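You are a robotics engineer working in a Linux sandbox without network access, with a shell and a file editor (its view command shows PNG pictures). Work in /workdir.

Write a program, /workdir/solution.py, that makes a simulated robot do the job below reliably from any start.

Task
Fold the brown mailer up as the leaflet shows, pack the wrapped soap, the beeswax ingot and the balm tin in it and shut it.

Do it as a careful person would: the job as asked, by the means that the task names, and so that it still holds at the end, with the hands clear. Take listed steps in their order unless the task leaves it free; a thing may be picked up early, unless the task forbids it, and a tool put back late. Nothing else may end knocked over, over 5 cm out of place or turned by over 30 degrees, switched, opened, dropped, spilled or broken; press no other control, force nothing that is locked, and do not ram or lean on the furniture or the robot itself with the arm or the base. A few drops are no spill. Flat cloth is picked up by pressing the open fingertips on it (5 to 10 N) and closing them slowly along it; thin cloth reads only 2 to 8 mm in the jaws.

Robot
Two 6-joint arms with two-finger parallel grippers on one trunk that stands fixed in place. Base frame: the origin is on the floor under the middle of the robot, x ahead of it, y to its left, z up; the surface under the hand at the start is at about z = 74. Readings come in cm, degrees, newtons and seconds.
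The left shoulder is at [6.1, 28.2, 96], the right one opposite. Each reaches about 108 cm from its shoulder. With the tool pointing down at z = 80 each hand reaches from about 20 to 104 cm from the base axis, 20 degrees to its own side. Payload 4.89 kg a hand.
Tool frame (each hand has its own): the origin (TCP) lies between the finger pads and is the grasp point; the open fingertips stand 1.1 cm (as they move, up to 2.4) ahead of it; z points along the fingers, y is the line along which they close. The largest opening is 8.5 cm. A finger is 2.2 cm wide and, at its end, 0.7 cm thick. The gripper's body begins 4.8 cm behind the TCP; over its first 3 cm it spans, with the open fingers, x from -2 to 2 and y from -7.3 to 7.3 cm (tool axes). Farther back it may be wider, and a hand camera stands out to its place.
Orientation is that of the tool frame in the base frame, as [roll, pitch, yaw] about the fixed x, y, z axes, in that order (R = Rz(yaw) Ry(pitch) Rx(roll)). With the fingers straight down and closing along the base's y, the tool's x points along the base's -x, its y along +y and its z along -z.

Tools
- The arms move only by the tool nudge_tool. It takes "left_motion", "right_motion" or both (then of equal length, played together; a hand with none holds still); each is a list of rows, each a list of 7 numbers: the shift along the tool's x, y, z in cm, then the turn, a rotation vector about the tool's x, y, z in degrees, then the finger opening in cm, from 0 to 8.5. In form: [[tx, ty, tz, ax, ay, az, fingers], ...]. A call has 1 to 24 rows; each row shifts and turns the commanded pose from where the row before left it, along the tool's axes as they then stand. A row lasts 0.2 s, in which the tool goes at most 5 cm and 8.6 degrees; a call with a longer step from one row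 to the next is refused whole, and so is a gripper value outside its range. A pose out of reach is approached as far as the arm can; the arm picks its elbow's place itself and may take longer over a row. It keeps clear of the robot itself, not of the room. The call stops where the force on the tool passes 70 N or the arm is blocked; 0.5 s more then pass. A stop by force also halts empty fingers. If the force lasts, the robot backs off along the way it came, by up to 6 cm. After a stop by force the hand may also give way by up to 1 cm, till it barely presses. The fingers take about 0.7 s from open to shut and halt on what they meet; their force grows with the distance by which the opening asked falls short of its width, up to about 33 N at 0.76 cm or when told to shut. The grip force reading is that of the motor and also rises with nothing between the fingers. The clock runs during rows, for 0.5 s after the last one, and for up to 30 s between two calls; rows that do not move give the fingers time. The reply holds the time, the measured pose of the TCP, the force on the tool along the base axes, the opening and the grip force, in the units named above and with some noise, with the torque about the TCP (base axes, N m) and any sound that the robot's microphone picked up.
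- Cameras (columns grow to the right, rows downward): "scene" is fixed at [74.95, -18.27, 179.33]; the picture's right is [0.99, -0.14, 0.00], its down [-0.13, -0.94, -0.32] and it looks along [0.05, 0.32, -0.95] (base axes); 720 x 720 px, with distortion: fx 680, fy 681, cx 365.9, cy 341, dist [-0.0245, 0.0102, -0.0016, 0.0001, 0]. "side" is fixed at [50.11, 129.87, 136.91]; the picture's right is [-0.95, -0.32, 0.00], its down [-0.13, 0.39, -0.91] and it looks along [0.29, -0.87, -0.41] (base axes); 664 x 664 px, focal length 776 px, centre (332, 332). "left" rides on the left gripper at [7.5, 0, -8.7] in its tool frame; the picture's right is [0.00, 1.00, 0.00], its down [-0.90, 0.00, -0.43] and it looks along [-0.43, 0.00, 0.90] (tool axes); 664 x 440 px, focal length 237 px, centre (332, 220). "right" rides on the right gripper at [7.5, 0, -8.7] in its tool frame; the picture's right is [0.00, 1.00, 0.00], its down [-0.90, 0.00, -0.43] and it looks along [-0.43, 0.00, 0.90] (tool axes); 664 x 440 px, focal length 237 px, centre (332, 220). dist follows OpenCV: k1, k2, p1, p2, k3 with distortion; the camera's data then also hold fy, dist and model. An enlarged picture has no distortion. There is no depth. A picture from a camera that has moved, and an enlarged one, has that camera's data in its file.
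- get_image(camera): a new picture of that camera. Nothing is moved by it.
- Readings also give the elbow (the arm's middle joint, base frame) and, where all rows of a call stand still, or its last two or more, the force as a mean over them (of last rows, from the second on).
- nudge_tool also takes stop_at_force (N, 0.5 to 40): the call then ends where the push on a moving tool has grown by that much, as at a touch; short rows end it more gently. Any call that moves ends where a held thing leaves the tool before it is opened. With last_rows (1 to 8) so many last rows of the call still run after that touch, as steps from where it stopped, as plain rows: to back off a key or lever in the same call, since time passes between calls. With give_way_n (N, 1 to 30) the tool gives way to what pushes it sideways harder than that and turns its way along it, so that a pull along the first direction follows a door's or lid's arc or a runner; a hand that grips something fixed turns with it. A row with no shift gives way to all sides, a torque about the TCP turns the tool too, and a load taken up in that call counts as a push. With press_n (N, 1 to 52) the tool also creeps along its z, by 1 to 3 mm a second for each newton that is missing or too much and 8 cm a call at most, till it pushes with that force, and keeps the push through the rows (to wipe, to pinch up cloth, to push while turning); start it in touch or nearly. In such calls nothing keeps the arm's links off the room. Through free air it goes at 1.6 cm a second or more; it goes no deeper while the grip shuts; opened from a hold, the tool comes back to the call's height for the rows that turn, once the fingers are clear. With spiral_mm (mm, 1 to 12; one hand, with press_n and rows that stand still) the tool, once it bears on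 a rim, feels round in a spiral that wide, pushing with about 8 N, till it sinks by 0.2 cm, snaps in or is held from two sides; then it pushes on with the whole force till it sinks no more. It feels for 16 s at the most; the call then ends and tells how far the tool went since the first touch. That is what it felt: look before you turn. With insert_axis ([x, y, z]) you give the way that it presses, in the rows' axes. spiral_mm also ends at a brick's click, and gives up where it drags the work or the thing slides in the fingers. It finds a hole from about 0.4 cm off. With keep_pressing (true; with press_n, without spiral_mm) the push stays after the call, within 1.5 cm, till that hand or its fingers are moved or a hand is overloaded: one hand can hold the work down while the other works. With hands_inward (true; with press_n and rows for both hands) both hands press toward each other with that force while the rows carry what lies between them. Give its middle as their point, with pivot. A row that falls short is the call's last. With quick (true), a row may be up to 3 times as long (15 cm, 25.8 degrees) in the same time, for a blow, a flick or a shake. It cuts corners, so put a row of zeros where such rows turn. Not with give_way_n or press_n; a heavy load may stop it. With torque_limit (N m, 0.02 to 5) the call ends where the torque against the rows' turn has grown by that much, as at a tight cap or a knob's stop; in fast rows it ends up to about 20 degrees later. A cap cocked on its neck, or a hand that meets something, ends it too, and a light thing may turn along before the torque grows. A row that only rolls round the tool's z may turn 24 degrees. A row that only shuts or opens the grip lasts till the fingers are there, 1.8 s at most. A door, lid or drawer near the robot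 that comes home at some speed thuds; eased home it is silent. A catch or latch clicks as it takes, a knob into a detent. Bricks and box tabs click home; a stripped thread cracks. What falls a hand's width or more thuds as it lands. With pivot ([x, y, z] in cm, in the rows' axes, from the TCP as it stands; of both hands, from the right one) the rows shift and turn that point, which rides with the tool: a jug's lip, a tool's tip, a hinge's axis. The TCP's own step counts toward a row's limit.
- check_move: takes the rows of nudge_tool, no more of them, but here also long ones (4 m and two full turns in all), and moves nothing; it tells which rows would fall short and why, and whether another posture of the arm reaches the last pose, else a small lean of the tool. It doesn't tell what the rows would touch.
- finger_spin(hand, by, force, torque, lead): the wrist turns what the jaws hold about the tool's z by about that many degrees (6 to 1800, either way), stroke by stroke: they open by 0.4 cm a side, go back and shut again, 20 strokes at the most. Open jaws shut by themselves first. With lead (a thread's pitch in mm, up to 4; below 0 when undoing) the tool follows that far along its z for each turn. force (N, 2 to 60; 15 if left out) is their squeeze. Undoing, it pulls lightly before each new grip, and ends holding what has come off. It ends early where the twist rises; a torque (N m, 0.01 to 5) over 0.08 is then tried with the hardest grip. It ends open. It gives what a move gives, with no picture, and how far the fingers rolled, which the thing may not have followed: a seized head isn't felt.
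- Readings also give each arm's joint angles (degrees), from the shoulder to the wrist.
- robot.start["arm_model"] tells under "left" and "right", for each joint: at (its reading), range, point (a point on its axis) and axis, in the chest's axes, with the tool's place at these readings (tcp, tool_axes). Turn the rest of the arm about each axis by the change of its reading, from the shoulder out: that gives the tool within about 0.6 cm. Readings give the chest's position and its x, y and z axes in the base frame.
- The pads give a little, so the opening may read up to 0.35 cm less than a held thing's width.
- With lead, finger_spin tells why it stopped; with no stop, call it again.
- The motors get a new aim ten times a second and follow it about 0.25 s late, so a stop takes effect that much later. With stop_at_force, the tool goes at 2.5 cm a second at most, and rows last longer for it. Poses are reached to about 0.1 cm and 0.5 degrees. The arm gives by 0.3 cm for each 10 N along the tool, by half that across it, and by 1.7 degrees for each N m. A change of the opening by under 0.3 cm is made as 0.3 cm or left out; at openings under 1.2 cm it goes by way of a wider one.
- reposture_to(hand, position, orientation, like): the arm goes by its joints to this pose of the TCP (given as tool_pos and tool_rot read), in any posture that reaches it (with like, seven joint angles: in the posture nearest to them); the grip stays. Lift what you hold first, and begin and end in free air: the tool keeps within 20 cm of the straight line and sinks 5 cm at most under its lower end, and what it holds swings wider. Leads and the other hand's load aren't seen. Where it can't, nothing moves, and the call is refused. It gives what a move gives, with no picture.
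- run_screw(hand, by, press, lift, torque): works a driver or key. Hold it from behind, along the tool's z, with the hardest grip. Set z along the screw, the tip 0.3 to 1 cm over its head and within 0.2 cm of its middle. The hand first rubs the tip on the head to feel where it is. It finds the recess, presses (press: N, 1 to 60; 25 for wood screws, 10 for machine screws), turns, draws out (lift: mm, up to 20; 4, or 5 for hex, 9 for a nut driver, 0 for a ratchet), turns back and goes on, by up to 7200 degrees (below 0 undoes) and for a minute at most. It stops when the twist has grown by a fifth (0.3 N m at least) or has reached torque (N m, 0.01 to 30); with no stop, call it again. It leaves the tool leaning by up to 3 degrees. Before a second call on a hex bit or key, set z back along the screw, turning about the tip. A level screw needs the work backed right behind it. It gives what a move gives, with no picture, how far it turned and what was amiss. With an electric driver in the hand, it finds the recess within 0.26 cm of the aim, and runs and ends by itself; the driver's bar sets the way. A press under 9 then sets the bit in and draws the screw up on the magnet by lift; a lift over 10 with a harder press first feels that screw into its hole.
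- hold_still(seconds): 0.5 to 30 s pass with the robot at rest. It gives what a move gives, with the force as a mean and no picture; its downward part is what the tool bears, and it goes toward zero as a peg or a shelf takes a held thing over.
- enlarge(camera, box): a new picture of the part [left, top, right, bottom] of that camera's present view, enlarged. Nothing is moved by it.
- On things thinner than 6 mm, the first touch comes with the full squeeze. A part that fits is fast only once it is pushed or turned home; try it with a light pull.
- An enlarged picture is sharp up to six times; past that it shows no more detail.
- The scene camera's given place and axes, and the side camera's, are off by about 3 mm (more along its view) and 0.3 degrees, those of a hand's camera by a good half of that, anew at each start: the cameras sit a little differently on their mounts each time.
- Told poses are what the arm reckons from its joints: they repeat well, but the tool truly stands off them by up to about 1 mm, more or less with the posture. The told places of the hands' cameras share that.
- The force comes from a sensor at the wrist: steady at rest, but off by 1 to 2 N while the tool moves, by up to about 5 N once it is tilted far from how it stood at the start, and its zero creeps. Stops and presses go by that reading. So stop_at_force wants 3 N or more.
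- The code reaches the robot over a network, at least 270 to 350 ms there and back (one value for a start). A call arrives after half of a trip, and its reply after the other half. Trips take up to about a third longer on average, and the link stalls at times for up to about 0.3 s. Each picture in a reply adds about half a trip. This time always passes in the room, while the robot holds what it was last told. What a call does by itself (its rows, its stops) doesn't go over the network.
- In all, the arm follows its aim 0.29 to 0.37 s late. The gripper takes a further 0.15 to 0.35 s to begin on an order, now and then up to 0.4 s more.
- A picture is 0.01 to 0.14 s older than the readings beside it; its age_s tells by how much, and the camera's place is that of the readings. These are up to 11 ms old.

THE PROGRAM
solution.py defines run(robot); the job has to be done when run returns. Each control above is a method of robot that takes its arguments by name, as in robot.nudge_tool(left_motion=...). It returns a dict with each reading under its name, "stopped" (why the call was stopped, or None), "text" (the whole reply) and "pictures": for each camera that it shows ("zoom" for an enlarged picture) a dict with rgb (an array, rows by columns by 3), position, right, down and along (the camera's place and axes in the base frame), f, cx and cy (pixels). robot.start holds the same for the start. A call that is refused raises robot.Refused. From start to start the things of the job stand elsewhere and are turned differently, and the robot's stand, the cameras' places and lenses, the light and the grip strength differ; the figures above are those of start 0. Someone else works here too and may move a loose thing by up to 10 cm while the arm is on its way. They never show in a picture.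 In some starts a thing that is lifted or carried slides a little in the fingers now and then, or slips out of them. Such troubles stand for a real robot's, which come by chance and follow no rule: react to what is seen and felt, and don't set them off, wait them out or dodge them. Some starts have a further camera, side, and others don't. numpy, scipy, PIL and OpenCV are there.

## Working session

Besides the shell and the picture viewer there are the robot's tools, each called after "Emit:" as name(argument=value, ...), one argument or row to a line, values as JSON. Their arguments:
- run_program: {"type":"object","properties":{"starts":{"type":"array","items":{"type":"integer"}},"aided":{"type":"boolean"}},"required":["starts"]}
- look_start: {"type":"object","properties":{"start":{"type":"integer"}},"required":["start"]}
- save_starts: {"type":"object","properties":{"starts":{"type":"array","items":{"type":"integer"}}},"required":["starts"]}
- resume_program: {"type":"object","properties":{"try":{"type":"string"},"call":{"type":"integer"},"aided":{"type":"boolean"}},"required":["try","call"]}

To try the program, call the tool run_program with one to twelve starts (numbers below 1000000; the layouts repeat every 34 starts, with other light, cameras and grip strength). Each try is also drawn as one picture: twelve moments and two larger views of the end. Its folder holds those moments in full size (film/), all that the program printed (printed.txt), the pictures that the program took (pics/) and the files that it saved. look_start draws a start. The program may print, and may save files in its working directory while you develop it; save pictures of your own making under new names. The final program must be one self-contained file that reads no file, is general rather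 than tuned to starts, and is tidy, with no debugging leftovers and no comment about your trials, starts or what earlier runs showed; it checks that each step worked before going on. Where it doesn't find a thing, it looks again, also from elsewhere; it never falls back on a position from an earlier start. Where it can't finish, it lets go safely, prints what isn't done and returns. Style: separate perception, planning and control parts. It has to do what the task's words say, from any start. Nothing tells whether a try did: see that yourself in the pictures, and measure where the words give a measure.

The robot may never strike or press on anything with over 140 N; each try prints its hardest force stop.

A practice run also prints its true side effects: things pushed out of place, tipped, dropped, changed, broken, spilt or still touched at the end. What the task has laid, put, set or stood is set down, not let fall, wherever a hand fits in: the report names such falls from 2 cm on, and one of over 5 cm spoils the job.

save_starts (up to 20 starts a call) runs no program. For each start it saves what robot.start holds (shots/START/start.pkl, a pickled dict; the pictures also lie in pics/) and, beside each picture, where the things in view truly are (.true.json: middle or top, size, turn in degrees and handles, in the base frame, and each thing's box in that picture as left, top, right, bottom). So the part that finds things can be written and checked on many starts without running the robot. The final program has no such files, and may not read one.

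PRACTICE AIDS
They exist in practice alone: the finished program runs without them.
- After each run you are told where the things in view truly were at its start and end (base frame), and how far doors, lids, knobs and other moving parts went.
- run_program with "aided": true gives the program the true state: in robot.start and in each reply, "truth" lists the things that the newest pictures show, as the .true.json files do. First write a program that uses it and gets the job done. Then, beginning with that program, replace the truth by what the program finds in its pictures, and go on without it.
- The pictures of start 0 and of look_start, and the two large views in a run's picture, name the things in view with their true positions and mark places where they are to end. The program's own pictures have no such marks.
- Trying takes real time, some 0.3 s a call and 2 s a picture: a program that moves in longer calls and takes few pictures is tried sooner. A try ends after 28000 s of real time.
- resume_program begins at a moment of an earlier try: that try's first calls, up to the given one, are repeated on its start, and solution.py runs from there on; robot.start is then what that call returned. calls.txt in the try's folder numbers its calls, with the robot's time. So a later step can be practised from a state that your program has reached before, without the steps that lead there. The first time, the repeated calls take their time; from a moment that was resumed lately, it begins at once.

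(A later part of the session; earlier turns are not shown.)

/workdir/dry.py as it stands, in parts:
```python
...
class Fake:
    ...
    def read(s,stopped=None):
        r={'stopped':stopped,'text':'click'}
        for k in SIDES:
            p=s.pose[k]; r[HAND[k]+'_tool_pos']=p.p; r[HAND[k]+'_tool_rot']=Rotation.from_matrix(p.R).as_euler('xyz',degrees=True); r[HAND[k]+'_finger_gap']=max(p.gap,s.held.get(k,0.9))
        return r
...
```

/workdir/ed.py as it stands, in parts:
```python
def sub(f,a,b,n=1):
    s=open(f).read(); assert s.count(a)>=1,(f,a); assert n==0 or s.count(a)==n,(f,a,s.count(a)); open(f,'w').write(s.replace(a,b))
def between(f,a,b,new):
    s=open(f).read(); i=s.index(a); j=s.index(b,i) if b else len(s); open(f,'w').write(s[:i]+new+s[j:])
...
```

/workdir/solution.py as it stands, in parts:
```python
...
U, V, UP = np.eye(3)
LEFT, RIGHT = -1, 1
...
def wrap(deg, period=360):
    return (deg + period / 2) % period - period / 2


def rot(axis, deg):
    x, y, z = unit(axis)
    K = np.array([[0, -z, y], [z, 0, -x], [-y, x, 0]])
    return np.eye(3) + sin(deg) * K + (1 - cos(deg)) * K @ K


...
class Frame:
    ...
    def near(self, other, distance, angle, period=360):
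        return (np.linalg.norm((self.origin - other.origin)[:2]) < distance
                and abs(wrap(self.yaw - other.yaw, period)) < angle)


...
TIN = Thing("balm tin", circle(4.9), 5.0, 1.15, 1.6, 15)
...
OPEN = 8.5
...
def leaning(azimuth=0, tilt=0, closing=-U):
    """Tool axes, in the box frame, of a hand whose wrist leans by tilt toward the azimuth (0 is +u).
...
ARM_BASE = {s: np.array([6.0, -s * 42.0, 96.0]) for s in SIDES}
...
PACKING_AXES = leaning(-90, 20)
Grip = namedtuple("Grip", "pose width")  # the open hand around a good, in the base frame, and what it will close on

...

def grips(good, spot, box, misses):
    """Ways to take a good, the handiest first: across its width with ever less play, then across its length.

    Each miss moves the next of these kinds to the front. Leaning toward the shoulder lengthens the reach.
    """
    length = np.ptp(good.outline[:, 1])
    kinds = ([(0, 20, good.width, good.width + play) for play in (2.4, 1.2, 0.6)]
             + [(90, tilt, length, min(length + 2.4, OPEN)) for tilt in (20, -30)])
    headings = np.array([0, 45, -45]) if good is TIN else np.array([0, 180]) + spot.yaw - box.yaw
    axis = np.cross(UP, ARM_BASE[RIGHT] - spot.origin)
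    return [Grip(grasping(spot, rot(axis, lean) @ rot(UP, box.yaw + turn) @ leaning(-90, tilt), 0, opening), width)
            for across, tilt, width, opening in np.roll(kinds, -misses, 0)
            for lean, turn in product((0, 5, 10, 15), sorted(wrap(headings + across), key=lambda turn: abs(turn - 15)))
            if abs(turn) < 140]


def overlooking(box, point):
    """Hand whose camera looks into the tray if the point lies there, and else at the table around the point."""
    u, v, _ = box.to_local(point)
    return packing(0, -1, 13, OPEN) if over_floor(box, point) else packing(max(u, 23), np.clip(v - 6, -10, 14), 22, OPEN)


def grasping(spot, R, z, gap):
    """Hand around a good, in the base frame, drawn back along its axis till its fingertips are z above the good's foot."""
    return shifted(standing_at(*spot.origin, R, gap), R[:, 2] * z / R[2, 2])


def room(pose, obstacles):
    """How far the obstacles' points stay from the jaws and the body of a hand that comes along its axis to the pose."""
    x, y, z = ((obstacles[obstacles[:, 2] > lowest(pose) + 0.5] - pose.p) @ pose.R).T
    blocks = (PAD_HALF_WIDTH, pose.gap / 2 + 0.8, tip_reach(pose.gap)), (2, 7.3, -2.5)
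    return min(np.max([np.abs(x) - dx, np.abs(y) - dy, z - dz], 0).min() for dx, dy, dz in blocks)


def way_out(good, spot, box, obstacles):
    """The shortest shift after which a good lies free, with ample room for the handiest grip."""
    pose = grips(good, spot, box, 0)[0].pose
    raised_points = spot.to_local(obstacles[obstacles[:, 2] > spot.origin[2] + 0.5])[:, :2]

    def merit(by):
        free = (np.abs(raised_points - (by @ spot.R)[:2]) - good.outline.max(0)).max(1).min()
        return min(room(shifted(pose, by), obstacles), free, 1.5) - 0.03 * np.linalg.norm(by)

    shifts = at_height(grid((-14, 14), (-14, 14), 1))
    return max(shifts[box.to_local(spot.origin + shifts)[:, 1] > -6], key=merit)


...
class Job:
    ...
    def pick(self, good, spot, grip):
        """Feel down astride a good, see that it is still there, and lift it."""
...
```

```bash
cd /workdir; cat src/f_job.py
```

```text
class Job:
    """The steps of the job, each with its check."""

    STIFFNESS = 22.0  # newtons for each cm that a hand is told to go into what it presses on
    SET_TIME = 7  # seconds for which a crease is held bent

    def __init__(self, robot):
        self.arms, self.eyes = Arms(robot), Eyes(robot)
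        self.station = None  # where the mailer is being worked on
        self.load = None  # the width of the good in the right hand
        self.vacant = {s: s * 8.0 for s in SIDES}  # the u up to which the fingertips have room on either side of the tray

    def steps(self):
        fold = partial(partial, self.fold)
        return [
            ("find the things", self.survey),
            ("bring the blank to the table's edge", partial(self.settle, (-23, 23), 0.7)),
            ("raise the back wall", fold(self.raise_back, wall_outcomes("back"), overhang=(3,))),
            ("raise the front wall", fold(self.raise_front, wall_outcomes("front"), overhang=(7,))),
            *((f"turn in the {HAND[s]} ears", fold(partial(self.turn_ears, s), ear_outcomes(s))) for s in SIDES),
            *((f"roll and lock the {HAND[s]} side wall",
               fold(partial(self.build_side, s, s == RIGHT), side_outcomes(s, s == RIGHT), overhang=(s * 23,)))
              for s in (RIGHT, LEFT)),
            ("bring the tray onto the table", self.move_in),
            *((f"pack the {good.name}", partial(self.pack, good, good is not GOODS[-1])) for good in GOODS),
            *((f"fold the {HAND[s]} wing", fold(partial(self.fold_wing, s), wing_outcomes(s))) for s in (RIGHT, LEFT)),
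            ("fold the tuck flap", fold(self.fold_flap, FLAP_OUTCOMES)),
            ("shut the lid", fold(self.shut, LID_OUTCOMES)),
        ]

    # ---------------------------------------------------- moving and checking

    def go(self, paths, **options):
        """Move the hands through poses in the box frame."""
        return self.arms.move({s: [self.eyes.box.pose(pose) for pose in path] for s, path in paths.items()}, **options)

    def at(self, side):
        return self.eyes.box.local_pose(self.arms.commanded[side])

    def over(self, side, pose, height):
        """A path to the pose that crosses at no less than the height."""
        return [raised(self.at(side), height), raised(pose, height), pose]

    def lift(self, side, height):
        self.go({side: [raised(self.at(side), height)]})

    def confirm(self, *outcomes):
        """Look at the mailer in the middle of a step; the step is broken off if the mailer has gone astray."""
        before = self.eyes.box
        if not self.eyes.watch(outcomes) or not self.eyes.box.near(before, 1.5, 6):
            raise Failure("the mailer is not where it was")

    def inspect(self, *outcomes):
        """Stand the hands by and look at the mailer, from higher up if it is not seen at first."""
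        for height in (12, 26):
            self.arms.move({s: [self.station.pose(standing_by(s, height))] for s in SIDES})
            if self.eyes.watch(outcomes):
                return
        raise Failure("the mailer is not to be seen in any shape that it should have")

    def attempt(self, action):
        """Do an action; if that goes wrong, let go and return False."""
        try:
            action()
            return True
        except Failure as trouble:
            print("Setback:", trouble)
            self.let_go()
            return False

    def fold(self, action, outcomes, overhang=()):
        """Repeat a fold till the pictures show the first of its outcomes."""
        stages = [{**self.eyes.folds, **change} for change in outcomes]
        for _ in range(3):
            self.settle(overhang)
            self.attempt(action)
            self.inspect(*stages)
            if self.eyes.shows({name: outcomes[0][name] for name in outcomes[-1]}):
                return
        raise Failure("the fold does not hold")

    def let_go(self):
        """Set down what is held, loosen the fingers and draw both hands back, up and out to the sides."""
        if self.holds_load():
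            self.go({RIGHT: [raised(self.at(RIGHT), 9), carrying(self.load, 21, -2, 9)]}, speed=3)
            self.set_down()
        self.load, paths = None, {}
        for s in SIDES:
            pose, gap = self.arms.commanded[s], self.arms.gap(s)
            pose = pose._replace(gap=min(gap + 2, OPEN) if gap > 0.15 else 0)
            back = shifted(pose, -6 * pose.R[:, 2])
            paths[s] = [pose] * 3 + [back, raised(back, self.eyes.table + 12)]
            if self.station:
                short = max(0, 24 - s * self.station.to_local(tip_of(back))[0])
                paths[s].append(shifted(paths[s][-1], self.station.R[:, 0] * s * short))
        self.arms.move(paths, speed=2.5)

    def press(self, side, spot, height, force):
        """Press the card onto the table with the hand at that pose."""
        self.go({side: self.over(side, shifted(spot, UP * 1.2), height)})
        self.go({side: [shifted(spot, -UP * force / self.STIFFNESS)]}, speed=0.5)

    def hold_floor(self, side, u, v, R, gap, force):
        spot = standing_at(u, v, CARD, R, gap)
        self.go({side: self.over(side, raised(spot, 12), 12)})
        self.confirm()
        self.press(side, spot, 0, force)
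        self.confirm()

    def pinch_wall(self, s):
        self.go({s: self.over(s, holding_wall(s, 9, 3.2), 13)})
        self.confirm()
        self.go({s: [holding_wall(s, 9, 3.2), holding_wall(s, 4, 3.2)] + [squeezing(holding_wall(s))] * 3})
        if not 0.5 < self.arms.gap(s) < 1.5:
            raise Failure("the side wall is not in the fingers")

    def hold_wall(self, s):
        self.pinch_wall(s)
        self.go({s: [squeezing(holding_wall(s, 3.1))]}, speed=0.3)

    def free_wall(self, s):
        self.go({s: [squeezing(holding_wall(s))] + [holding_wall(s, 4, 3.2)] * 3
                 + [holding_wall(s, 9, 3.2), shifted(holding_wall(s, 13, 3.2), (s * 6, -2, 0))]})

    # ---------------------------------------------------- finding and placing

    def survey(self):
        eyes = self.eyes
        for poses, hand_cameras in lookouts(eyes.table):
            self.arms.move(poses)
            if eyes.find_layout(hand_cameras):
                self.feel_table()
                views = []
                for roll in (55, -55):
                    self.arms.move({s: [calibrating(eyes.box, s, roll)] for s in SIDES})
                    views += eyes.mailer_views()
                if eyes.calibrate(views):
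                    self.station = folding_station(eyes.desk, eyes.board)
                    return
        raise Failure("the blank and the order board were not found")

    def feel_table(self):
        probe = tip_at(bare_spot(self.eyes.desk, self.eyes.box, self.eyes.board), DOWNWARD)
        self.arms.move({RIGHT: [shifted(probe, UP * z) for z in (12, 3.5)]})
        if not self.arms.move({RIGHT: [shifted(probe, -UP * 3.5)]}, speed=0.3, stop_at_force=5):
            raise Failure("the table was not felt")
        self.eyes.table = tip_of(self.arms.measured(RIGHT))[2]
        self.arms.move({RIGHT: [shifted(probe, UP * 12)]})

    def settle(self, overhang=(), slack=1.2):
        """Bring the mailer to its station; at each u of `overhang` it has to stand out over the edge as planned."""
        eyes = self.eyes
        for _ in range(9):
            if eyes.box.near(self.station, 1.5 * slack, 6) and all(
                    abs(edge_at(eyes.desk, eyes.box, u) + FLOOR_INSET) < slack for u in overhang):
                return
            self.attempt(self.shift_mailer)
            self.inspect()
        raise Failure("the mailer could not be brought to its place")

    def move_in(self):
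        self.station = packing_station(self.eyes.desk, self.station)
        self.settle()

    def shift_mailer(self):
        eyes = self.eyes
        locked = [s for s in SIDES if eyes.folds.get(("inner", s)) == 90]
        if locked:
            self.slide(locked[0])
        elif any(eyes.folds.values()):
            self.drag(self.station)
        elif way := cage_way(eyes.box, eyes.board, self.station):
            self.carry_blank(way)
        else:
            self.drag(drawn_nearer(eyes.desk, eyes.box, eyes.board))

    def carry_blank(self, way):
        """Set a finger on the table in each of two opposite corners of the blank, and slide it between them."""
        self.go({s: [caging(s, way, 1.2, 6)] for s in SIDES})
        self.confirm()
        self.go({s: [caging(s, way, 1.2, z) for z in (6, 1.5)] for s in SIDES})
        self.go({s: [caging(s, way, clear, -0.25) for clear in (1.2, 1.2, 0.2, 0.2)] for s in SIDES}, speed=0.7)
        route = carry_route(self.eyes.box, self.station, self.eyes.board, way)
        self.arms.move({s: [frame.pose(caging(s, way, 0.2, -0.25)) for frame in route] for s in SIDES}, speed=1.0, turn=3)
        self.eyes.box = self.station
        self.go({s: [caging(s, way, 1.0, -0.1), caging(s, way, 1.0, 4), caging(s, way, 4, 14)] for s in SIDES}, speed=2.5)

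    def drag(self, goal):
        """Press on the floor and move the hand; the mailer follows it part of the way."""
        self.arms.move({RIGHT: [self.station.pose(standing_by(RIGHT))]})
        self.hold_floor(LEFT, 0, 1, self.eyes.box.R.T @ DOWNWARD, OPEN, 14)
        pressing, self.eyes.box = self.at(LEFT), goal
        self.go({LEFT: [pressing]}, speed=1.0, turn=3)
        self.lift(LEFT, 14)

    def slide(self, s):
        self.pinch_wall(s)
        self.eyes.box = self.station
        self.go({s: [squeezing(holding_wall(s))]}, speed=1.0, turn=3)
        self.free_wall(s)

    # ------------------------------------------------------- folding the tray

    def raise_back(self):
        """Tip the blank's far end up, slip a finger under the flap, and swing the back wall over by its lid."""
        self.go({RIGHT: self.over(RIGHT, seesaw(1.2), 8), LEFT: self.over(LEFT, under_flap(-12, 1.5), 8)})
        self.go({RIGHT: [seesaw(-1.3)] * 2}, speed=0.4)
        self.go({LEFT: [under_flap(-7.0, 1.5)]}, speed=1.5)
        self.go({RIGHT: [seesaw(1)]}, speed=0.4)
        self.press(RIGHT, standing_at(2, 0.8, CARD, leaning(-90, 15), OPEN), 3, 28)
        self.go({LEFT: [raising_back(a) for a in [*sweep(4, 75, 6), *sweep(69, 25, 7)]]})
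        self.press(RIGHT, standing_at(20, 1.1, CARD, leaning(0, 15, -V), 7), 3, 35)
        self.confirm(*wall_outcomes("back"))
        if not self.eyes.folds["back"]:
            raise Failure("the finger did not get under the flap")
        self.go({LEFT: [raising_back(a) for a in sweep(25, 143, 4)]})
        self.arms.wait(self.SET_TIME)
        self.go({LEFT: [raising_back(a) for a in sweep(143, 76, 4)]})
        self.go({LEFT: [shifted(self.at(LEFT), (-14, 2, 0))], RIGHT: [raised(self.at(RIGHT), 8)]})

    def raise_front(self):
        self.hold_floor(LEFT, -4.5, 1, leaning(180, 45), 0, 28)
        finger = partial(raising_front, box_y=self.eyes.box.origin[1])
        self.go({RIGHT: [tip_at((20, -12, 10), leaning(-20, 35)), *(shifted(finger(-14), (0, -2.6, z)) for z in (7, 0))]})
        self.go({RIGHT: [finger(a) for a in sweep(-14, 147, 7)]})
        self.arms.wait(self.SET_TIME)
        self.go({RIGHT: [finger(a) for a in sweep(147, 75, 7)]})
        self.go({RIGHT: [shifted(finger(75), by) for by in ((2, -3, 3), (12, -3, 12))],
                 LEFT: [raised(self.at(LEFT), 3), tip_at((-20, -2, 12), leaning(180, 30))]})

    def turn_ears(self, s):
        self.hold_floor(-s, -s * 2, 0, leaning(-90, 8), OPEN, 35)
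        self.bend_ears(s)
        self.lift(-s, 12)

    def bend_ears(self, s):
        for ear, way in (("front ear", -1), ("back ear", 1)):
            finger, start = partial(turning_ear, s, ear), max(-14, self.eyes.angles[ear, s] - 30)
            self.go({s: [shifted(finger(start), by) for by in ((s * 7, way, 3), (s * 3, way / 2, 0.5), (0, 0, 0))]})
            self.go({s: [finger(a) for a in sweep(start, 150, 10)]})
            self.arms.wait(self.SET_TIME - 1)
            self.go({s: [finger(a) for a in sweep(150, 70, 12)] + [shifted(finger(70), (s * 8, 0, 3))]})

    def build_side(self, s, first):
        if self.eyes.folds.get(("inner", s)):
            raise Failure("the side wall has sprung open")
        self.hold_floor(-s, -s * (3.5 if first else 3.0), 0, diagonal(-s), 7 if first else 6, 45 if first else 40)
        # Ears that have splayed out over the outer wall would wedge it down.
        if min(self.eyes.angles[ear, s] for ear in ("front ear", "back ear")) < 79:
            self.bend_ears(s)
        self.lift_strip(s)
        self.roll_strip(s, first)
        self.lock_tabs(s, first)

    def lift_strip(self, s):
        """Break the outer wall's crease from under the overhang, so that the strip stays up by itself."""
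        finger = partial(lifting, s, edge=edge_at(self.eyes.desk, self.eyes.box, s * 23))
        self.go({s: self.over(s, shifted(finger(-4), (s * 3.5, -0.5, 0)), 6) + [finger(-4)]})
        self.go({s: [finger(a) for a in sweep(-4, 90, 6)]})
        self.go({s: [finger(a) for a in sweep(90, 42, 8)] + [shifted(finger(42), (s * 3, 0, 0))]})
        self.confirm(*strip_outcomes(s))
        if not self.eyes.shows({("outer", s): 42}):
            raise Failure("the side strip has not risen")

    def roll_strip(self, s, first):
        """Roll the strip over the ears. On the first side, the other hand keeps the far ears down meanwhile."""
        self.go({s: [shifted(rolling(s, -60), (s * 2, 0, 0))] + [rolling(s, b) for b in sweep(-60, 63, 5)]})
        self.lift(-s, 10)
        if first:
            self.go({-s: [tip_at((-s * 16, -4, 12), leaning(180, 30), OPEN), shifted(on_ears(-s, 10, OPEN), (-s * 6, -2, 0)),
                          on_ears(-s, 9, OPEN), on_ears(-s, 7.8, OPEN)]})
        else:
            self.go({-s: [tip_at((-s * 18, -4, 13), leaning(-90, 10), 5)]})
        self.confirm(half_rolled(s, first))
        if first:
            self.go({-s: [on_ears(-s, z, gap) for z, gap in ((6.9, 8.5), (6.6, 7.5), (6.25, 6.5), (5.95, 5.6))]}, speed=0.15)
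        self.go({s: [rolling(s, b) for b in sweep(63, 150, 4)]})

    def lock_tabs(self, s, first):
        """Push the rolled wall down till its tabs click into their slots."""
        clicks = self.arms.clicks
        for eased in (6.35, 6.5, 6.65, 6.35):
            # Pressed past upright, the front and back walls would stand in the rolled wall's way.
            self.go({s: [astride(s, 1.8, 2.2, -0.6)] * 3, -s: [on_ears(-s, eased, 5.6) if first else self.at(-s)]})
            width = self.squeeze_wall(s)
            for gap, force in ((width - 0.04, 30), (width + 0.15, 55)):
                self.go({s: [astride(s, 1.5, gap)] * 3})
                self.go({s: [astride(s, 1.0 - force / self.STIFFNESS, gap)] * 2}, speed=0.3)
            self.go({s: [astride(s, 1.6, gap)]})
            if self.arms.clicks > clicks:
                break
        other = self.at(-s)
        self.go({s: [astride(s, 1.6, 4)] * 2 + [shifted(astride(s, 9, 4), (0, -3, 0)), tip_at((s * 20, -6, 14), leaning(-90, 10), 4)],
                 -s: [other] * 2 + [shifted(other, (0, 0, 2)), shifted(other, (-s * 8, 0, 4))]})

    def squeeze_wall(self, s):
        """Squeeze the inner wall onto the outer one, rocking it while its tabs catch on the floor. Gives its width."""
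        self.go({s: [squeezing(astride(s, 1.8, 0.9))] * 4})
        for _ in range(4):
            if self.arms.gap(s) > 1.1:
                self.go({s: [squeezing(astride(s, 1.8, 0.9, tilt=t)) for t in (4, 8, 10, 10, 5, 0, -4, -6, -3, 0)]})
        if not 0.5 < self.arms.gap(s) <= 1.1:
            raise Failure("the side wall does not close up")
        return self.arms.gap(s)

    # ---------------------------------------------------------------- packing

    def pack(self, good, aside):
        """Fetch a good till it is seen lying in the tray: by a side wall if `aside`, else in the middle."""
        eyes, likely, last, misses = self.eyes, self.eyes.board.origin, None, 0
        for attempt in range(12):
            others = self.seek(good, likely)
            spot = others.pop(good)
            if is_stowed(good, spot, eyes.box, aside and attempt < 6):
                u = eyes.box.to_local(spot.origin)[0]
                s = LEFT if u < 0 else RIGHT
                self.vacant[s] = u - s * (good.width + good.top) / 2
                self.go({RIGHT: [standing_by(RIGHT)]})
                return
            misses, last = misses + 1 if last and spot.near(last, 1, 5, good.period) else 0, spot
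            side = max(SIDES, key=lambda s: abs(self.vacant[s])) if aside else 0
            if self.attempt(partial(self.fetch, good, spot, others, side, misses)):
                likely = tip_of(self.arms.commanded[RIGHT])
            else:
                self.inspect()
                self.settle()
                likely = (spot.origin + eyes.box.to_world((20, 0, 0))) / 2
        raise Failure(f"the {good.name} does not come to lie in the tray")

    def seek(self, good, likely):
        """Look for a good at the likely point first, then in the tray, on the board and around the board.

        Gives the frames of all the goods that are seen along with it.
        """
        eyes = self.eyes
        for point in (likely, eyes.box.origin, *(eyes.board.origin + (x, y, 0) for x, y in ((0, 0), (-14, 6), (14, 6), (0, -14)))):
            boxed = over_floor(eyes.box, point)
            past_wing = [packing(23, -3, 14, OPEN)] if boxed != (tip_of(self.at(RIGHT))[0] < 12) else []
            self.go({RIGHT: [raised(self.at(RIGHT), 13), *past_wing, overlooking(eyes.box, point)]})
            for look in (partial(eyes.view, "right"), partial(eyes.close_up, point)):
                goods = eyes.find_goods(look(), *((eyes.box.origin, 9, 0.5) if boxed else (point, 20, 0.2)))
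                if good in goods:
                    return goods
        raise Failure(f"the {good.name} is not to be seen")

    def fetch(self, good, spot, others, side, misses):
        """Take a good into the tray or, if it is hemmed in, only move it to a better place."""
        arms, box, obstacles = self.arms, self.eyes.box, self.eyes.obstacles(others)
        ways = sorted(grips(good, spot, box, misses), key=lambda grip: -min(room(grip.pose, obstacles), 0.05))
        u, v, _ = box.to_local(spot.origin)
        boxed = over_floor(box, spot.origin)
        if boxed and room(ways[0].pose, obstacles) < 0:
            self.push_aside(good, np.sign(u), u, v)
            return
        grip = next((grip for grip in ways if arms.reaches(RIGHT, [grasping(spot, grip.pose.R, 5, OPEN), grip.pose])), None)
        if grip is None:
            raise Failure(f"the {good.name} is out of reach")
        self.pick(good, spot, grip)
        if grip.width > good.width:
            over = grasping(spot, grip.pose.R, 0, grip.width)
            self.carry([box.local_pose(shifted(squeezing(over), way_out(good, spot, box, obstacles) + UP * 4))])
            self.set_down()
        else:
            places = [box.to_local(other.origin)[:2] for other in others.values()]
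            self.stow(good, side, () if boxed else way_round((u, v), places))

    def pick(self, good, spot, grip):
        """Feel down astride a good, see that it is still there, and lift it."""
        arms, eyes, (_, R, opening) = self.arms, self.eyes, grip.pose
        arms.move({RIGHT: [grasping(spot, R, z, opening) for z in (12, 5)]})
        seen = eyes.find_goods(eyes.view("right"), spot.origin, 9, 0.5).get(good)
        if not seen or not seen.near(spot, 1.5, 10, good.period):
            raise Failure(f"the {good.name} is no longer where it was seen")
        if good is not TIN:
            R = rot(UP, wrap(seen.yaw - spot.yaw, 180)) @ R
        arms.move({RIGHT: [grasping(seen, R, 4.5, opening)]})
        arms.move({RIGHT: [grasping(seen, R, -1.2, opening)]}, speed=0.3, stop_at_force=4)
        ground = lowest(arms.commanded[RIGHT]) - seen.origin[2]
        still = eyes.fit_good(good, eyes.view("right"), place_of(seen), 0.5)
        if ground > 1.2 or not still or not still.near(seen, 1.0, 10, good.period):
            raise Failure(f"the fingers did not get around the {good.name}")
        hold = partial(grasping, seen, R, gap=grip.width)
        arms.move({RIGHT: [hold(ground + 0.3)._replace(gap=opening)] + [squeezing(hold(ground + 0.3))] * 2})
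        self.load = grip.width
        self.carry([eyes.box.local_pose(squeezing(hold(ground + 3.9)))], speed=1.5)

    def holds_load(self):
        return self.load is not None and abs(self.arms.gap(RIGHT) - self.load) < 0.45

    def carry(self, path, speed=3, **options):
        if self.holds_load():
            self.go({RIGHT: path}, speed=speed, **options)
        if not self.holds_load():
            raise Failure("the good is not in the fingers")

    def stow(self, good, side, route):
        """Carry the load along the route and over the wall, and leave it by that side of the tray or in its middle."""
        u = side * 2.2 if side else np.clip(np.mean([*self.vacant.values()]), -2.2, 2.2)
        v, hand = 1.4 if good is TIN else 0.3, partial(carrying, good.width)
        if route:
            self.carry([hand(*point, 5) for point in route])
            self.carry([hand(19, 0, 9), hand(u, v, 9)])
            self.confirm()
        self.carry([hand(u, v, min(7.5, lowest(self.at(RIGHT))))])
        if self.set_down() < 1.4 and side:
            self.push_aside(good, side, u, v)

    def set_down(self):
        """Lower the load till it bears on something, and let it go. Gives the height at which it did."""
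        for _ in range(2):
            if (height := lowest(self.at(RIGHT))) > 1.4:
                self.go({RIGHT: [shifted(self.at(RIGHT), -UP * (height + 0.6))]}, speed=0.3, stop_at_force=4)
        pose = self.at(RIGHT)
        if self.holds_load() and lowest(pose) > 4.5:
            raise Failure("the load is caught on something")
        loose, self.load = shifted(pose, UP * 0.05, min(self.load + 0.5, OPEN)), None
        self.go({RIGHT: [loose] * 2 + [shifted(loose, UP * 2.7)]}, speed=1.5)
        return lowest(pose)

    def push_aside(self, good, s, u, v):
        """The hand has no room beside a wall, so a good that lies at (u, v) is pushed there with a fingertip."""
        start, end, v = u - s * (good.width / 2 + 1.6), s * (6.8 - good.width), v + 0.9
        self.go({RIGHT: [packing(start, v, max(3.4, lowest(self.at(RIGHT))))] * 4 + [packing(start, v, 3.4)]}, speed=1.5)
        if not self.go({RIGHT: [packing(start, v, 0.7)]}, speed=0.4, stop_at_force=6):
            self.go({RIGHT: [packing(end, v, 0.7)] * 2}, speed=0.4)
        self.go({RIGHT: [shifted(self.at(RIGHT), by) for by in ((-s * 0.6, 0, 0.2), (-s, 0, 2.4))]}, speed=1.5)

    # ---------------------------------------------------------------- closing

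    def fold_wing(self, s):
        self.hold_wall(-s)
        hand = partial(folding_wing, s)
        self.go({s: [shifted(hand(0), (s * 9, -4, 1)), shifted(hand(-20), (s * 7, 0, 0)), hand(-20)]})
        self.go({s: [hand(a) for a in [*sweep(-20, 45, 7), *sweep(51, 152, 6)]]})
        self.arms.wait(self.SET_TIME)
        self.go({s: [hand(a) for a in sweep(152, 76, 7)] + [shifted(hand(76), (s * 7, 0, 2))]})
        self.free_wall(-s)

    def fold_flap(self):
        self.hold_wall(RIGHT)
        start = self.eyes.angles["flap"]
        self.go({LEFT: [shifted(self.at(LEFT), (0, 8, 12)), shifted(folding_flap(start, 3, 7), (-5, 0, 0)),
                        folding_flap(start, 3, 6), folding_flap(start, 3)] + [folding_flap(start)] * 3})
        if self.arms.gap(LEFT) < 0.12:
            raise Failure("the flap is not in the fingers")
        self.go({LEFT: [folding_flap(a) for a in sweep(start, 95, 5)]})
        self.arms.wait(self.SET_TIME)
        self.go({LEFT: [folding_flap(a) for a in sweep(95, 55, 5)] + [folding_flap(55, 3)] * 3 + [folding_flap(55, 3, 7)]})
        self.free_wall(RIGHT)

    def shut(self):
        """Lead the flap down inside the front wall, then push the lid home."""
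        stop = backstop()
        self.go({RIGHT: [shifted(stop, by) for by in ((15, -6, 6), (12, 1, 4), (4, 1, 0), (0, 1, 0), (0, 0, 0))]})
        self.confirm()
        start = self.eyes.angles["lid"], self.eyes.angles["flap"]
        course = [start] + [q for q in ((15, 75), (33, 98), (48, 114), (60, 118), (68, 112)) if q[0] > start[0]]
        self.go({LEFT: [shifted(tucking(*start, 5), (-4, -3, 0)), tucking(*start, 3), tucking(*start, 0.3)]})
        self.go({LEFT: [tucking(*q) for a, b in zip(course, course[1:]) for q in np.linspace(a, b, 7)]})
        self.confirm(LID_OUTCOMES[1])
        self.go({LEFT: [shutting(69)]}, speed=0.4)
        self.go({LEFT: [shutting(a) for a in sweep(69, 97, 3)]}, speed=0.25, stop_at_force=12)
        self.arms.wait(self.SET_TIME)
        self.go({LEFT: [shifted(self.at(LEFT), UP * 2), shifted(shutting(90, 10), (-18, 0, 0))],
                 RIGHT: [shifted(self.at(RIGHT), by) for by in ((1, 1.5, 0), (14, 0, 10))]})


def run(robot):
    job = Job(robot)
    steps = job.steps()
    for index, (_, step) in enumerate(steps):
        try:
            step()
        except (Failure, robot.Refused) as trouble:
            print(f"Giving up: {trouble}. Not done:", "; ".join(what for what, _ in steps[index:]))
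            try:
                job.let_go()
            except (Failure, robot.Refused) as further:
                print("The hands could not be drawn clear:", further)
            return
    print("The mailer is folded, packed and shut.")
```

```bash
cd /workdir; cat src/x_dev.py; cat lgs; cat ed.py
```

```text
# ---- development only ----
import sys,pickle,copy,traceback
np.set_printoptions(precision=2, suppress=True, linewidth=200)
_LOG=open('log.txt','w')
def log(*a): _print(*a,file=_LOG,flush=True)
_print=print
def print(*a): _print(*a); log('PRINT',*a)
TRUE={'front wall':'front','back wall':'back','lid':'lid','tuck flap':'flap'}
for _s in SIDES:
    for _k,_n in (('front ear','front ear'),('back ear','back ear'),('outer wall','outer'),('wall top','top'),('inner wall','inner'),('lid wing','wing')): TRUE[HAND[_s]+' '+_k]=(_n,_s)
def short(k): return k if isinstance(k,str) else 'LR'[k[1]>0]+k[0].replace('front ','f').replace('back ','b')
def where():
    f=sys._getframe(); o=[]
    while f:
        if isinstance(f.f_locals.get('self'),Job) and f.f_code.co_name not in('go','lift','attempt','fold','<genexpr>'): o.append(f.f_code.co_name)
        f=f.f_back
    return '<'.join(o[:2])
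class Spy:
    def __init__(s,r):
        s._r=r; s.start=r.start; s.Refused=r.Refused; s.n=0; s.T={}; s.fresh={}; s.note(r.start); s.job=None; s.npics=0; s.looks=[]; s.pics=[]; s.states={}
    def note(s,r):
        if r.get('truth'):
            s.fresh.update({t['name']:t for t in r['truth']}); s.T.update(s.fresh)
    def angles(s): return {TRUE[k[13:]]:t['now'] for k,t in s.fresh.items() if k[13:] in TRUE and 'now' in t}
    def __getattr__(s,name):
        def call(**kw):
            r=getattr(s._r,name)(**kw); s.n+=1; s.note(r)
            o=f'[{s.n}] {where()}'
            if name in ('get_image','enlarge'):
                s.pics.append((kw['camera'],s.npics,{k:v for k,v in list(r['pictures'].values())[0].items() if k!='rgb'},r.get(kw['camera']+'_finger_gap'))); s.npics+=1
                return r
            elif name in ('nudge_tool','hold_still'):
                st=r['stopped'] or ''
                o+=f" t={r['clock']} {'TOUCH' if 'as much as was asked' in st else 'LEFT-TOOL' if 'held thing left' in st else st}"
                f=s.job.eyes.box or Frame(0,0,0,0)
                for h in ('left','right'):
                    F=np.array(r[h+'_contact_force'])
                    if h+'_motion' in kw or np.linalg.norm(F)>6:
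                        R=Rotation.from_euler('xyz',r[h+'_tool_rot'],degrees=True).as_matrix(); g=r[h+'_finger_gap']
                        o+=f" | {h[0]} {f.to_local(tip_of(Pose(np.array(r[h+'_tool_pos']),R,g)))} F{np.round(F@f.R).astype(int)} g{g} p{r[h+'_joint angles'][0]:.0f}"
                ex=[l for l in r['text'].split('\n') if not l.startswith(('left_','right_','clock','chest','stopped')) and 'joints allow' not in l]
                if ex and name=='nudge_tool': o+=' '+str(ex)
            else: o+=' '+name+' '+r['text'][:100]
            log(o)
            return r
        return call
    def true_frame(s):
        m=s.fresh.get('brown mailer'); ref={'':(0,0),' front wall':(0,-6.4),' back wall':(0,6.4),' left outer wall':(-10.32,0),' right outer wall':(10.32,0)}
        if not m: return None
        A=[];Q=[]
        for k,v in ref.items():
            t=s.fresh.get('brown mailer'+k)
            if t: A.append(v); Q.append((t.get('pivot') or t['centre'])[:2])
        yaw=m['yaw']; c=complex(*m['centre'][:2])
        if len(A)>=3:
            A=np.array(A)@[1,1j]; Q=np.array(Q)@[1,1j]; y2=np.degrees(np.angle(((Q-Q.mean())*np.conj(A-A.mean())).sum()))
            yaw=yaw+np.clip(wrap(y2-yaw),-0.5,0.5); c=Q.mean()-np.exp(1j*np.radians(yaw))*A.mean()
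        return Frame(c.real,c.imag,74.0,yaw)
    def state(s):
        j=s.job; e=j.eyes; fr=lambda f:f and (*map(float,f.origin),float(f.yaw))
        return dict(table=float(e.table),mounts={k:list(map(float,v)) for k,v in e.mounts.items()},desk=fr(e.desk),board=fr(e.board),box=fr(e.box),folds=dict(e.folds),angles={k:round(float(v),1) for k,v in e.angles.items()},station=fr(j.station),vacant={k:float(v) for k,v in j.vacant.items()})
    def record(s,kind,before,**more):
        t=s.true_frame()
        s.looks.append(dict(kind=kind,n=s.n,tag=where(),pics=s.pics,before=before,after=s.state(),frame=t and (*t.origin,t.yaw),angles=s.angles(),truth=dict(s.fresh),**more))
        s.pics=[]; s.fresh={}; pickle.dump(s.looks,open('looks.pkl','wb'))
SPY=None; TRACE=[]
def traced(fn,get):
    def g(*a,**k):
        r=fn(*a,**k); TRACE.append(get(r)); return r
    return g
search=traced(search,lambda r:f's{r[1]:.2f}'); share=traced(share,lambda r:f'={r:.2f}'); follow=traced(follow,lambda r:f'{(r.support-.4).sum():.0f}')
def watched(name):
    fn=getattr(Eyes,name); depth=[0]
    def g(e,*a):
        if sys._getframe(1).f_code.co_name=='find_goods': return fn(e,*a)
        TRACE.clear(); before=SPY.state(); r=fn(e,*a); o=f'[{SPY.n}] LOOK {where()} {name} '+' '.join(TRACE)
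        if name=='find_goods':
            o=f'[{SPY.n}] LOOK {where()} {a[0].camera}'
            for G in GOODS:
                t=SPY.fresh.get(G.name); f=r.get(G)
                if f: o+=f" | {G.name.split()[1]} {e.box.to_local(f.origin)[:2].round(1)} {wrap(f.yaw-e.box.yaw,G.period):.0f}"+(f" err {np.linalg.norm(f.origin[:2]-t['centre'][:2]):.1f}" if t else ' ?')
                elif t and np.abs(np.array(t['centre'][:2])-a[1][:2]).max()<a[2]: o+=f" | no {G.name.split()[1]} {e.box.to_local(t['centre']).round(1)}"
                if t and t["tilt"]>3: o+=f" {G.name[-4:]}-tilt {t['tilt']}"
            o+=' '+' '.join(k for k in TRACE if k[0]=='=')
            SPY.record(name,before,args=a[1:])
        elif name=='fit_good':
            t=SPY.fresh.get(a[0].name); o+=f" {a[0].name} {a[1].camera} -> {r and place_of(r)} box {r and e.box.to_local(r.origin)}"
            if t and r: o+=f" err {r.origin[:2]-t['centre'][:2]} {wrap(r.yaw+90-t['yaw'],a[0].period):.0f}"
            elif t: o+=f" true {t['centre']} {t['yaw']}"
            SPY.record(name,before,good=a[0].name,args=a[2:])
        else:
            t=SPY.true_frame(); A=SPY.angles(); o+=f' -> {r} {place_of(e.box)}'
            if t: o+=f' err {t.to_local(e.box.origin)[:2]} {wrap(e.box.yaw-t.yaw):.1f}'
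            if name=='watch':
                keys=[k for k in (a[0][0] if a[0] else {}) if any(c.get(k)!=a[0][0][k] for c in a[0]) or len(a[0])==1]
                o+=' '+' '.join(f"{short(k)}={e.folds.get(k)}:{e.angles.get(k,0):.0f}"+(f'({A[k]:.0f})' if k in A else '') for k in keys)
            else: o+=f' desk {place_of(e.desk)} board {place_of(e.board)} table {e.table:.2f}'
            SPY.record(name,before,outcomes=a[0] if name=='watch' else None)
        log(o); return r
    setattr(Eyes,name,g)
for _n in ('find_layout','calibrate','watch','find_goods','fit_good'): watched(_n)
_init,_steps,_run=Job.__init__,Job.steps,run
RESUME=None
def _new_init(j,robot):
    _init(j,robot); SPY.job=j
    if RESUME:
        e=j.eyes; S=RESUME['state']; e.table=S['table']; e.mounts={k:np.array(v) for k,v in S['mounts'].items()}; e.folds=S['folds']; e.angles=S['angles']
        e.desk,e.board,e.box,j.station=(Frame(*S[k]) for k in('desk','board','box','station')); j.vacant=S.get('vacant',j.vacant); e.overview=e.view('scene')
def _new_steps(j):
    def mark(i,w,f):
        def g():
            log(f'STEP {i} {w} after call {SPY.n}'); SPY.states[i]=(SPY.n,SPY.state()); pickle.dump(SPY.states,open('states.pkl','wb')); f()
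        return w,g
    st=_steps(j)
    if 'dev_steps' in globals(): st=dev_steps(j,st)
    st=[mark(i,w,f) for i,(w,f) in enumerate(st)]
    return st[RESUME['step']:RESUME['end']] if RESUME else st
Job.__init__,Job.steps=_new_init,_new_steps
def run(robot):
    global SPY
    SPY=Spy(robot)
    try: _run(SPY)
    except Exception as e:
        log(traceback.format_exc()); print('CRASH',repr(e))
#!/bin/bash
# brief: setbacks, notable stops, weakest looks
for r in /workdir/runs/$1*; do echo "== $(basename $r) $(tail -n1 $r/calls.txt)"; grep -E "PRINT|Traceback|Error|stopped in|-> False|-> None" $r/log.txt | sed 's/  */ /g' | cut -c1-170 | head -${2:-12}
echo "  clicks: $(grep click $r/log.txt | awk '{print $1}' | xargs)  squeezes: $(grep -c squeeze_wall $r/log.txt) ears2: $(grep -c 'bend_ears<build' $r/log.txt) picks: $(grep -c 'pick<fetch.*TOUCH' $r/log.txt) drags: $(grep -c '] drag<' $r/log.txt) min share: $(grep ' watch ' $r/log.txt | grep -o '=0\.[0-9]* ->' | sort | head -1)"
done
def sub(f,a,b,n=1):
    s=open(f).read(); assert s.count(a)>=1,(f,a); assert n==0 or s.count(a)==n,(f,a,s.count(a)); open(f,'w').write(s.replace(a,b))
def between(f,a,b,new):
    s=open(f).read(); i=s.index(a); j=s.index(b,i) if b else len(s); open(f,'w').write(s[:i]+new+s[j:])
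g,d,c,b,j,x=('/workdir/src/'+n+'.py' for n in('a_geom','d_see','c_plan','b_ctrl','f_job','x_dev'))
```

```bash
cd /workdir; cat > /tmp/e1.py <<'EOF'
exec(open('/workdir/ed.py').read())
sub(j,"else (point, 20, 0.2)))","else (point, 20, 0.4)))")
sub(c,'''Grip = namedtuple("Grip", "pose width")  # the open hand around a good, in the base frame, and what it will close on''',
'''Grip = namedtuple("Grip", "kind pose width")  # the open hand around a good, in the base frame, and what it closes on''')
between(c,"def grips(good, spot, box, misses):","def overlooking(",'''def grips(good, spot, box):
    """Ways to take a good, the handiest first: across its width with ever less play, then across its length.

    Leaning toward the shoulder lengthens the reach.
    """
    length = np.ptp(good.outline[:, 1])
    kinds = ([(0, 20, good.width, good.width + play) for play in (2.4, 1.2, 0.6)]
             + [(90, tilt, length, min(length + 2.4, OPEN)) for tilt in (20, -30)])
    headings = np.array([0, 45, -45]) if good is TIN else np.array([0, 180]) + spot.yaw - box.yaw
    axis = np.cross(UP, ARM_BASE[RIGHT] - spot.origin)
    return [Grip((across, tilt), grasping(spot, rot(axis, lean) @ rot(UP, box.yaw + turn) @ leaning(-90, tilt), 0, opening), width)
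            for across, tilt, width, opening in kinds
            for lean, turn in product((0, 5, 10, 15), sorted(wrap(headings + across), key=lambda turn: abs(turn - 15)))
            if abs(turn) < 140]


def ranked_grips(good, spot, box, obstacles, tried):
    """The grips that have room come first; a kind that has failed twice gives way to the others."""
    return sorted(grips(good, spot, box), key=lambda grip: tried.count(grip.kind) // 2 - min(room(grip.pose, obstacles), 0.05))


''')
sub(c,"grips(good, spot, box, 0)[0].pose","grips(good, spot, box)[0].pose")
sub(j,"eyes, likely, last, misses = self.eyes, self.eyes.board.origin, None, 0","eyes, likely, last, tried = self.eyes, self.eyes.board.origin, None, []")
sub(j,"            misses, last = misses + 1 if last and spot.near(last, 1, 5, good.period) else 0, spot\n",
"            if last and not spot.near(last, 1, 5, good.period):\n                tried.clear()\n            last = spot\n")
sub(j,"good, spot, others, side, misses)","good, spot, others, side, tried)",2)
sub(j,"ways = sorted(grips(good, spot, box, misses), key=lambda grip: -min(room(grip.pose, obstacles), 0.05))","ways = ranked_grips(good, spot, box, obstacles, tried)")
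sub(j,"        self.pick(good, spot, grip)\n","        tried.append(grip.kind)\n        self.pick(good, spot, grip)\n")
sub(j,"arms, eyes, (_, R, opening) = self.arms, self.eyes, grip.pose","arms, eyes, (_, R, opening) = self.arms, self.eyes, grip.pose")
EOF
python3 /tmp/e1.py && ./mk dev && python3 -c "
import solution" ; rm -f log.txt; rm -rf __pycache__; grep -n "misses" src/*.py dry.py
```

```text
1698 solution.py
```

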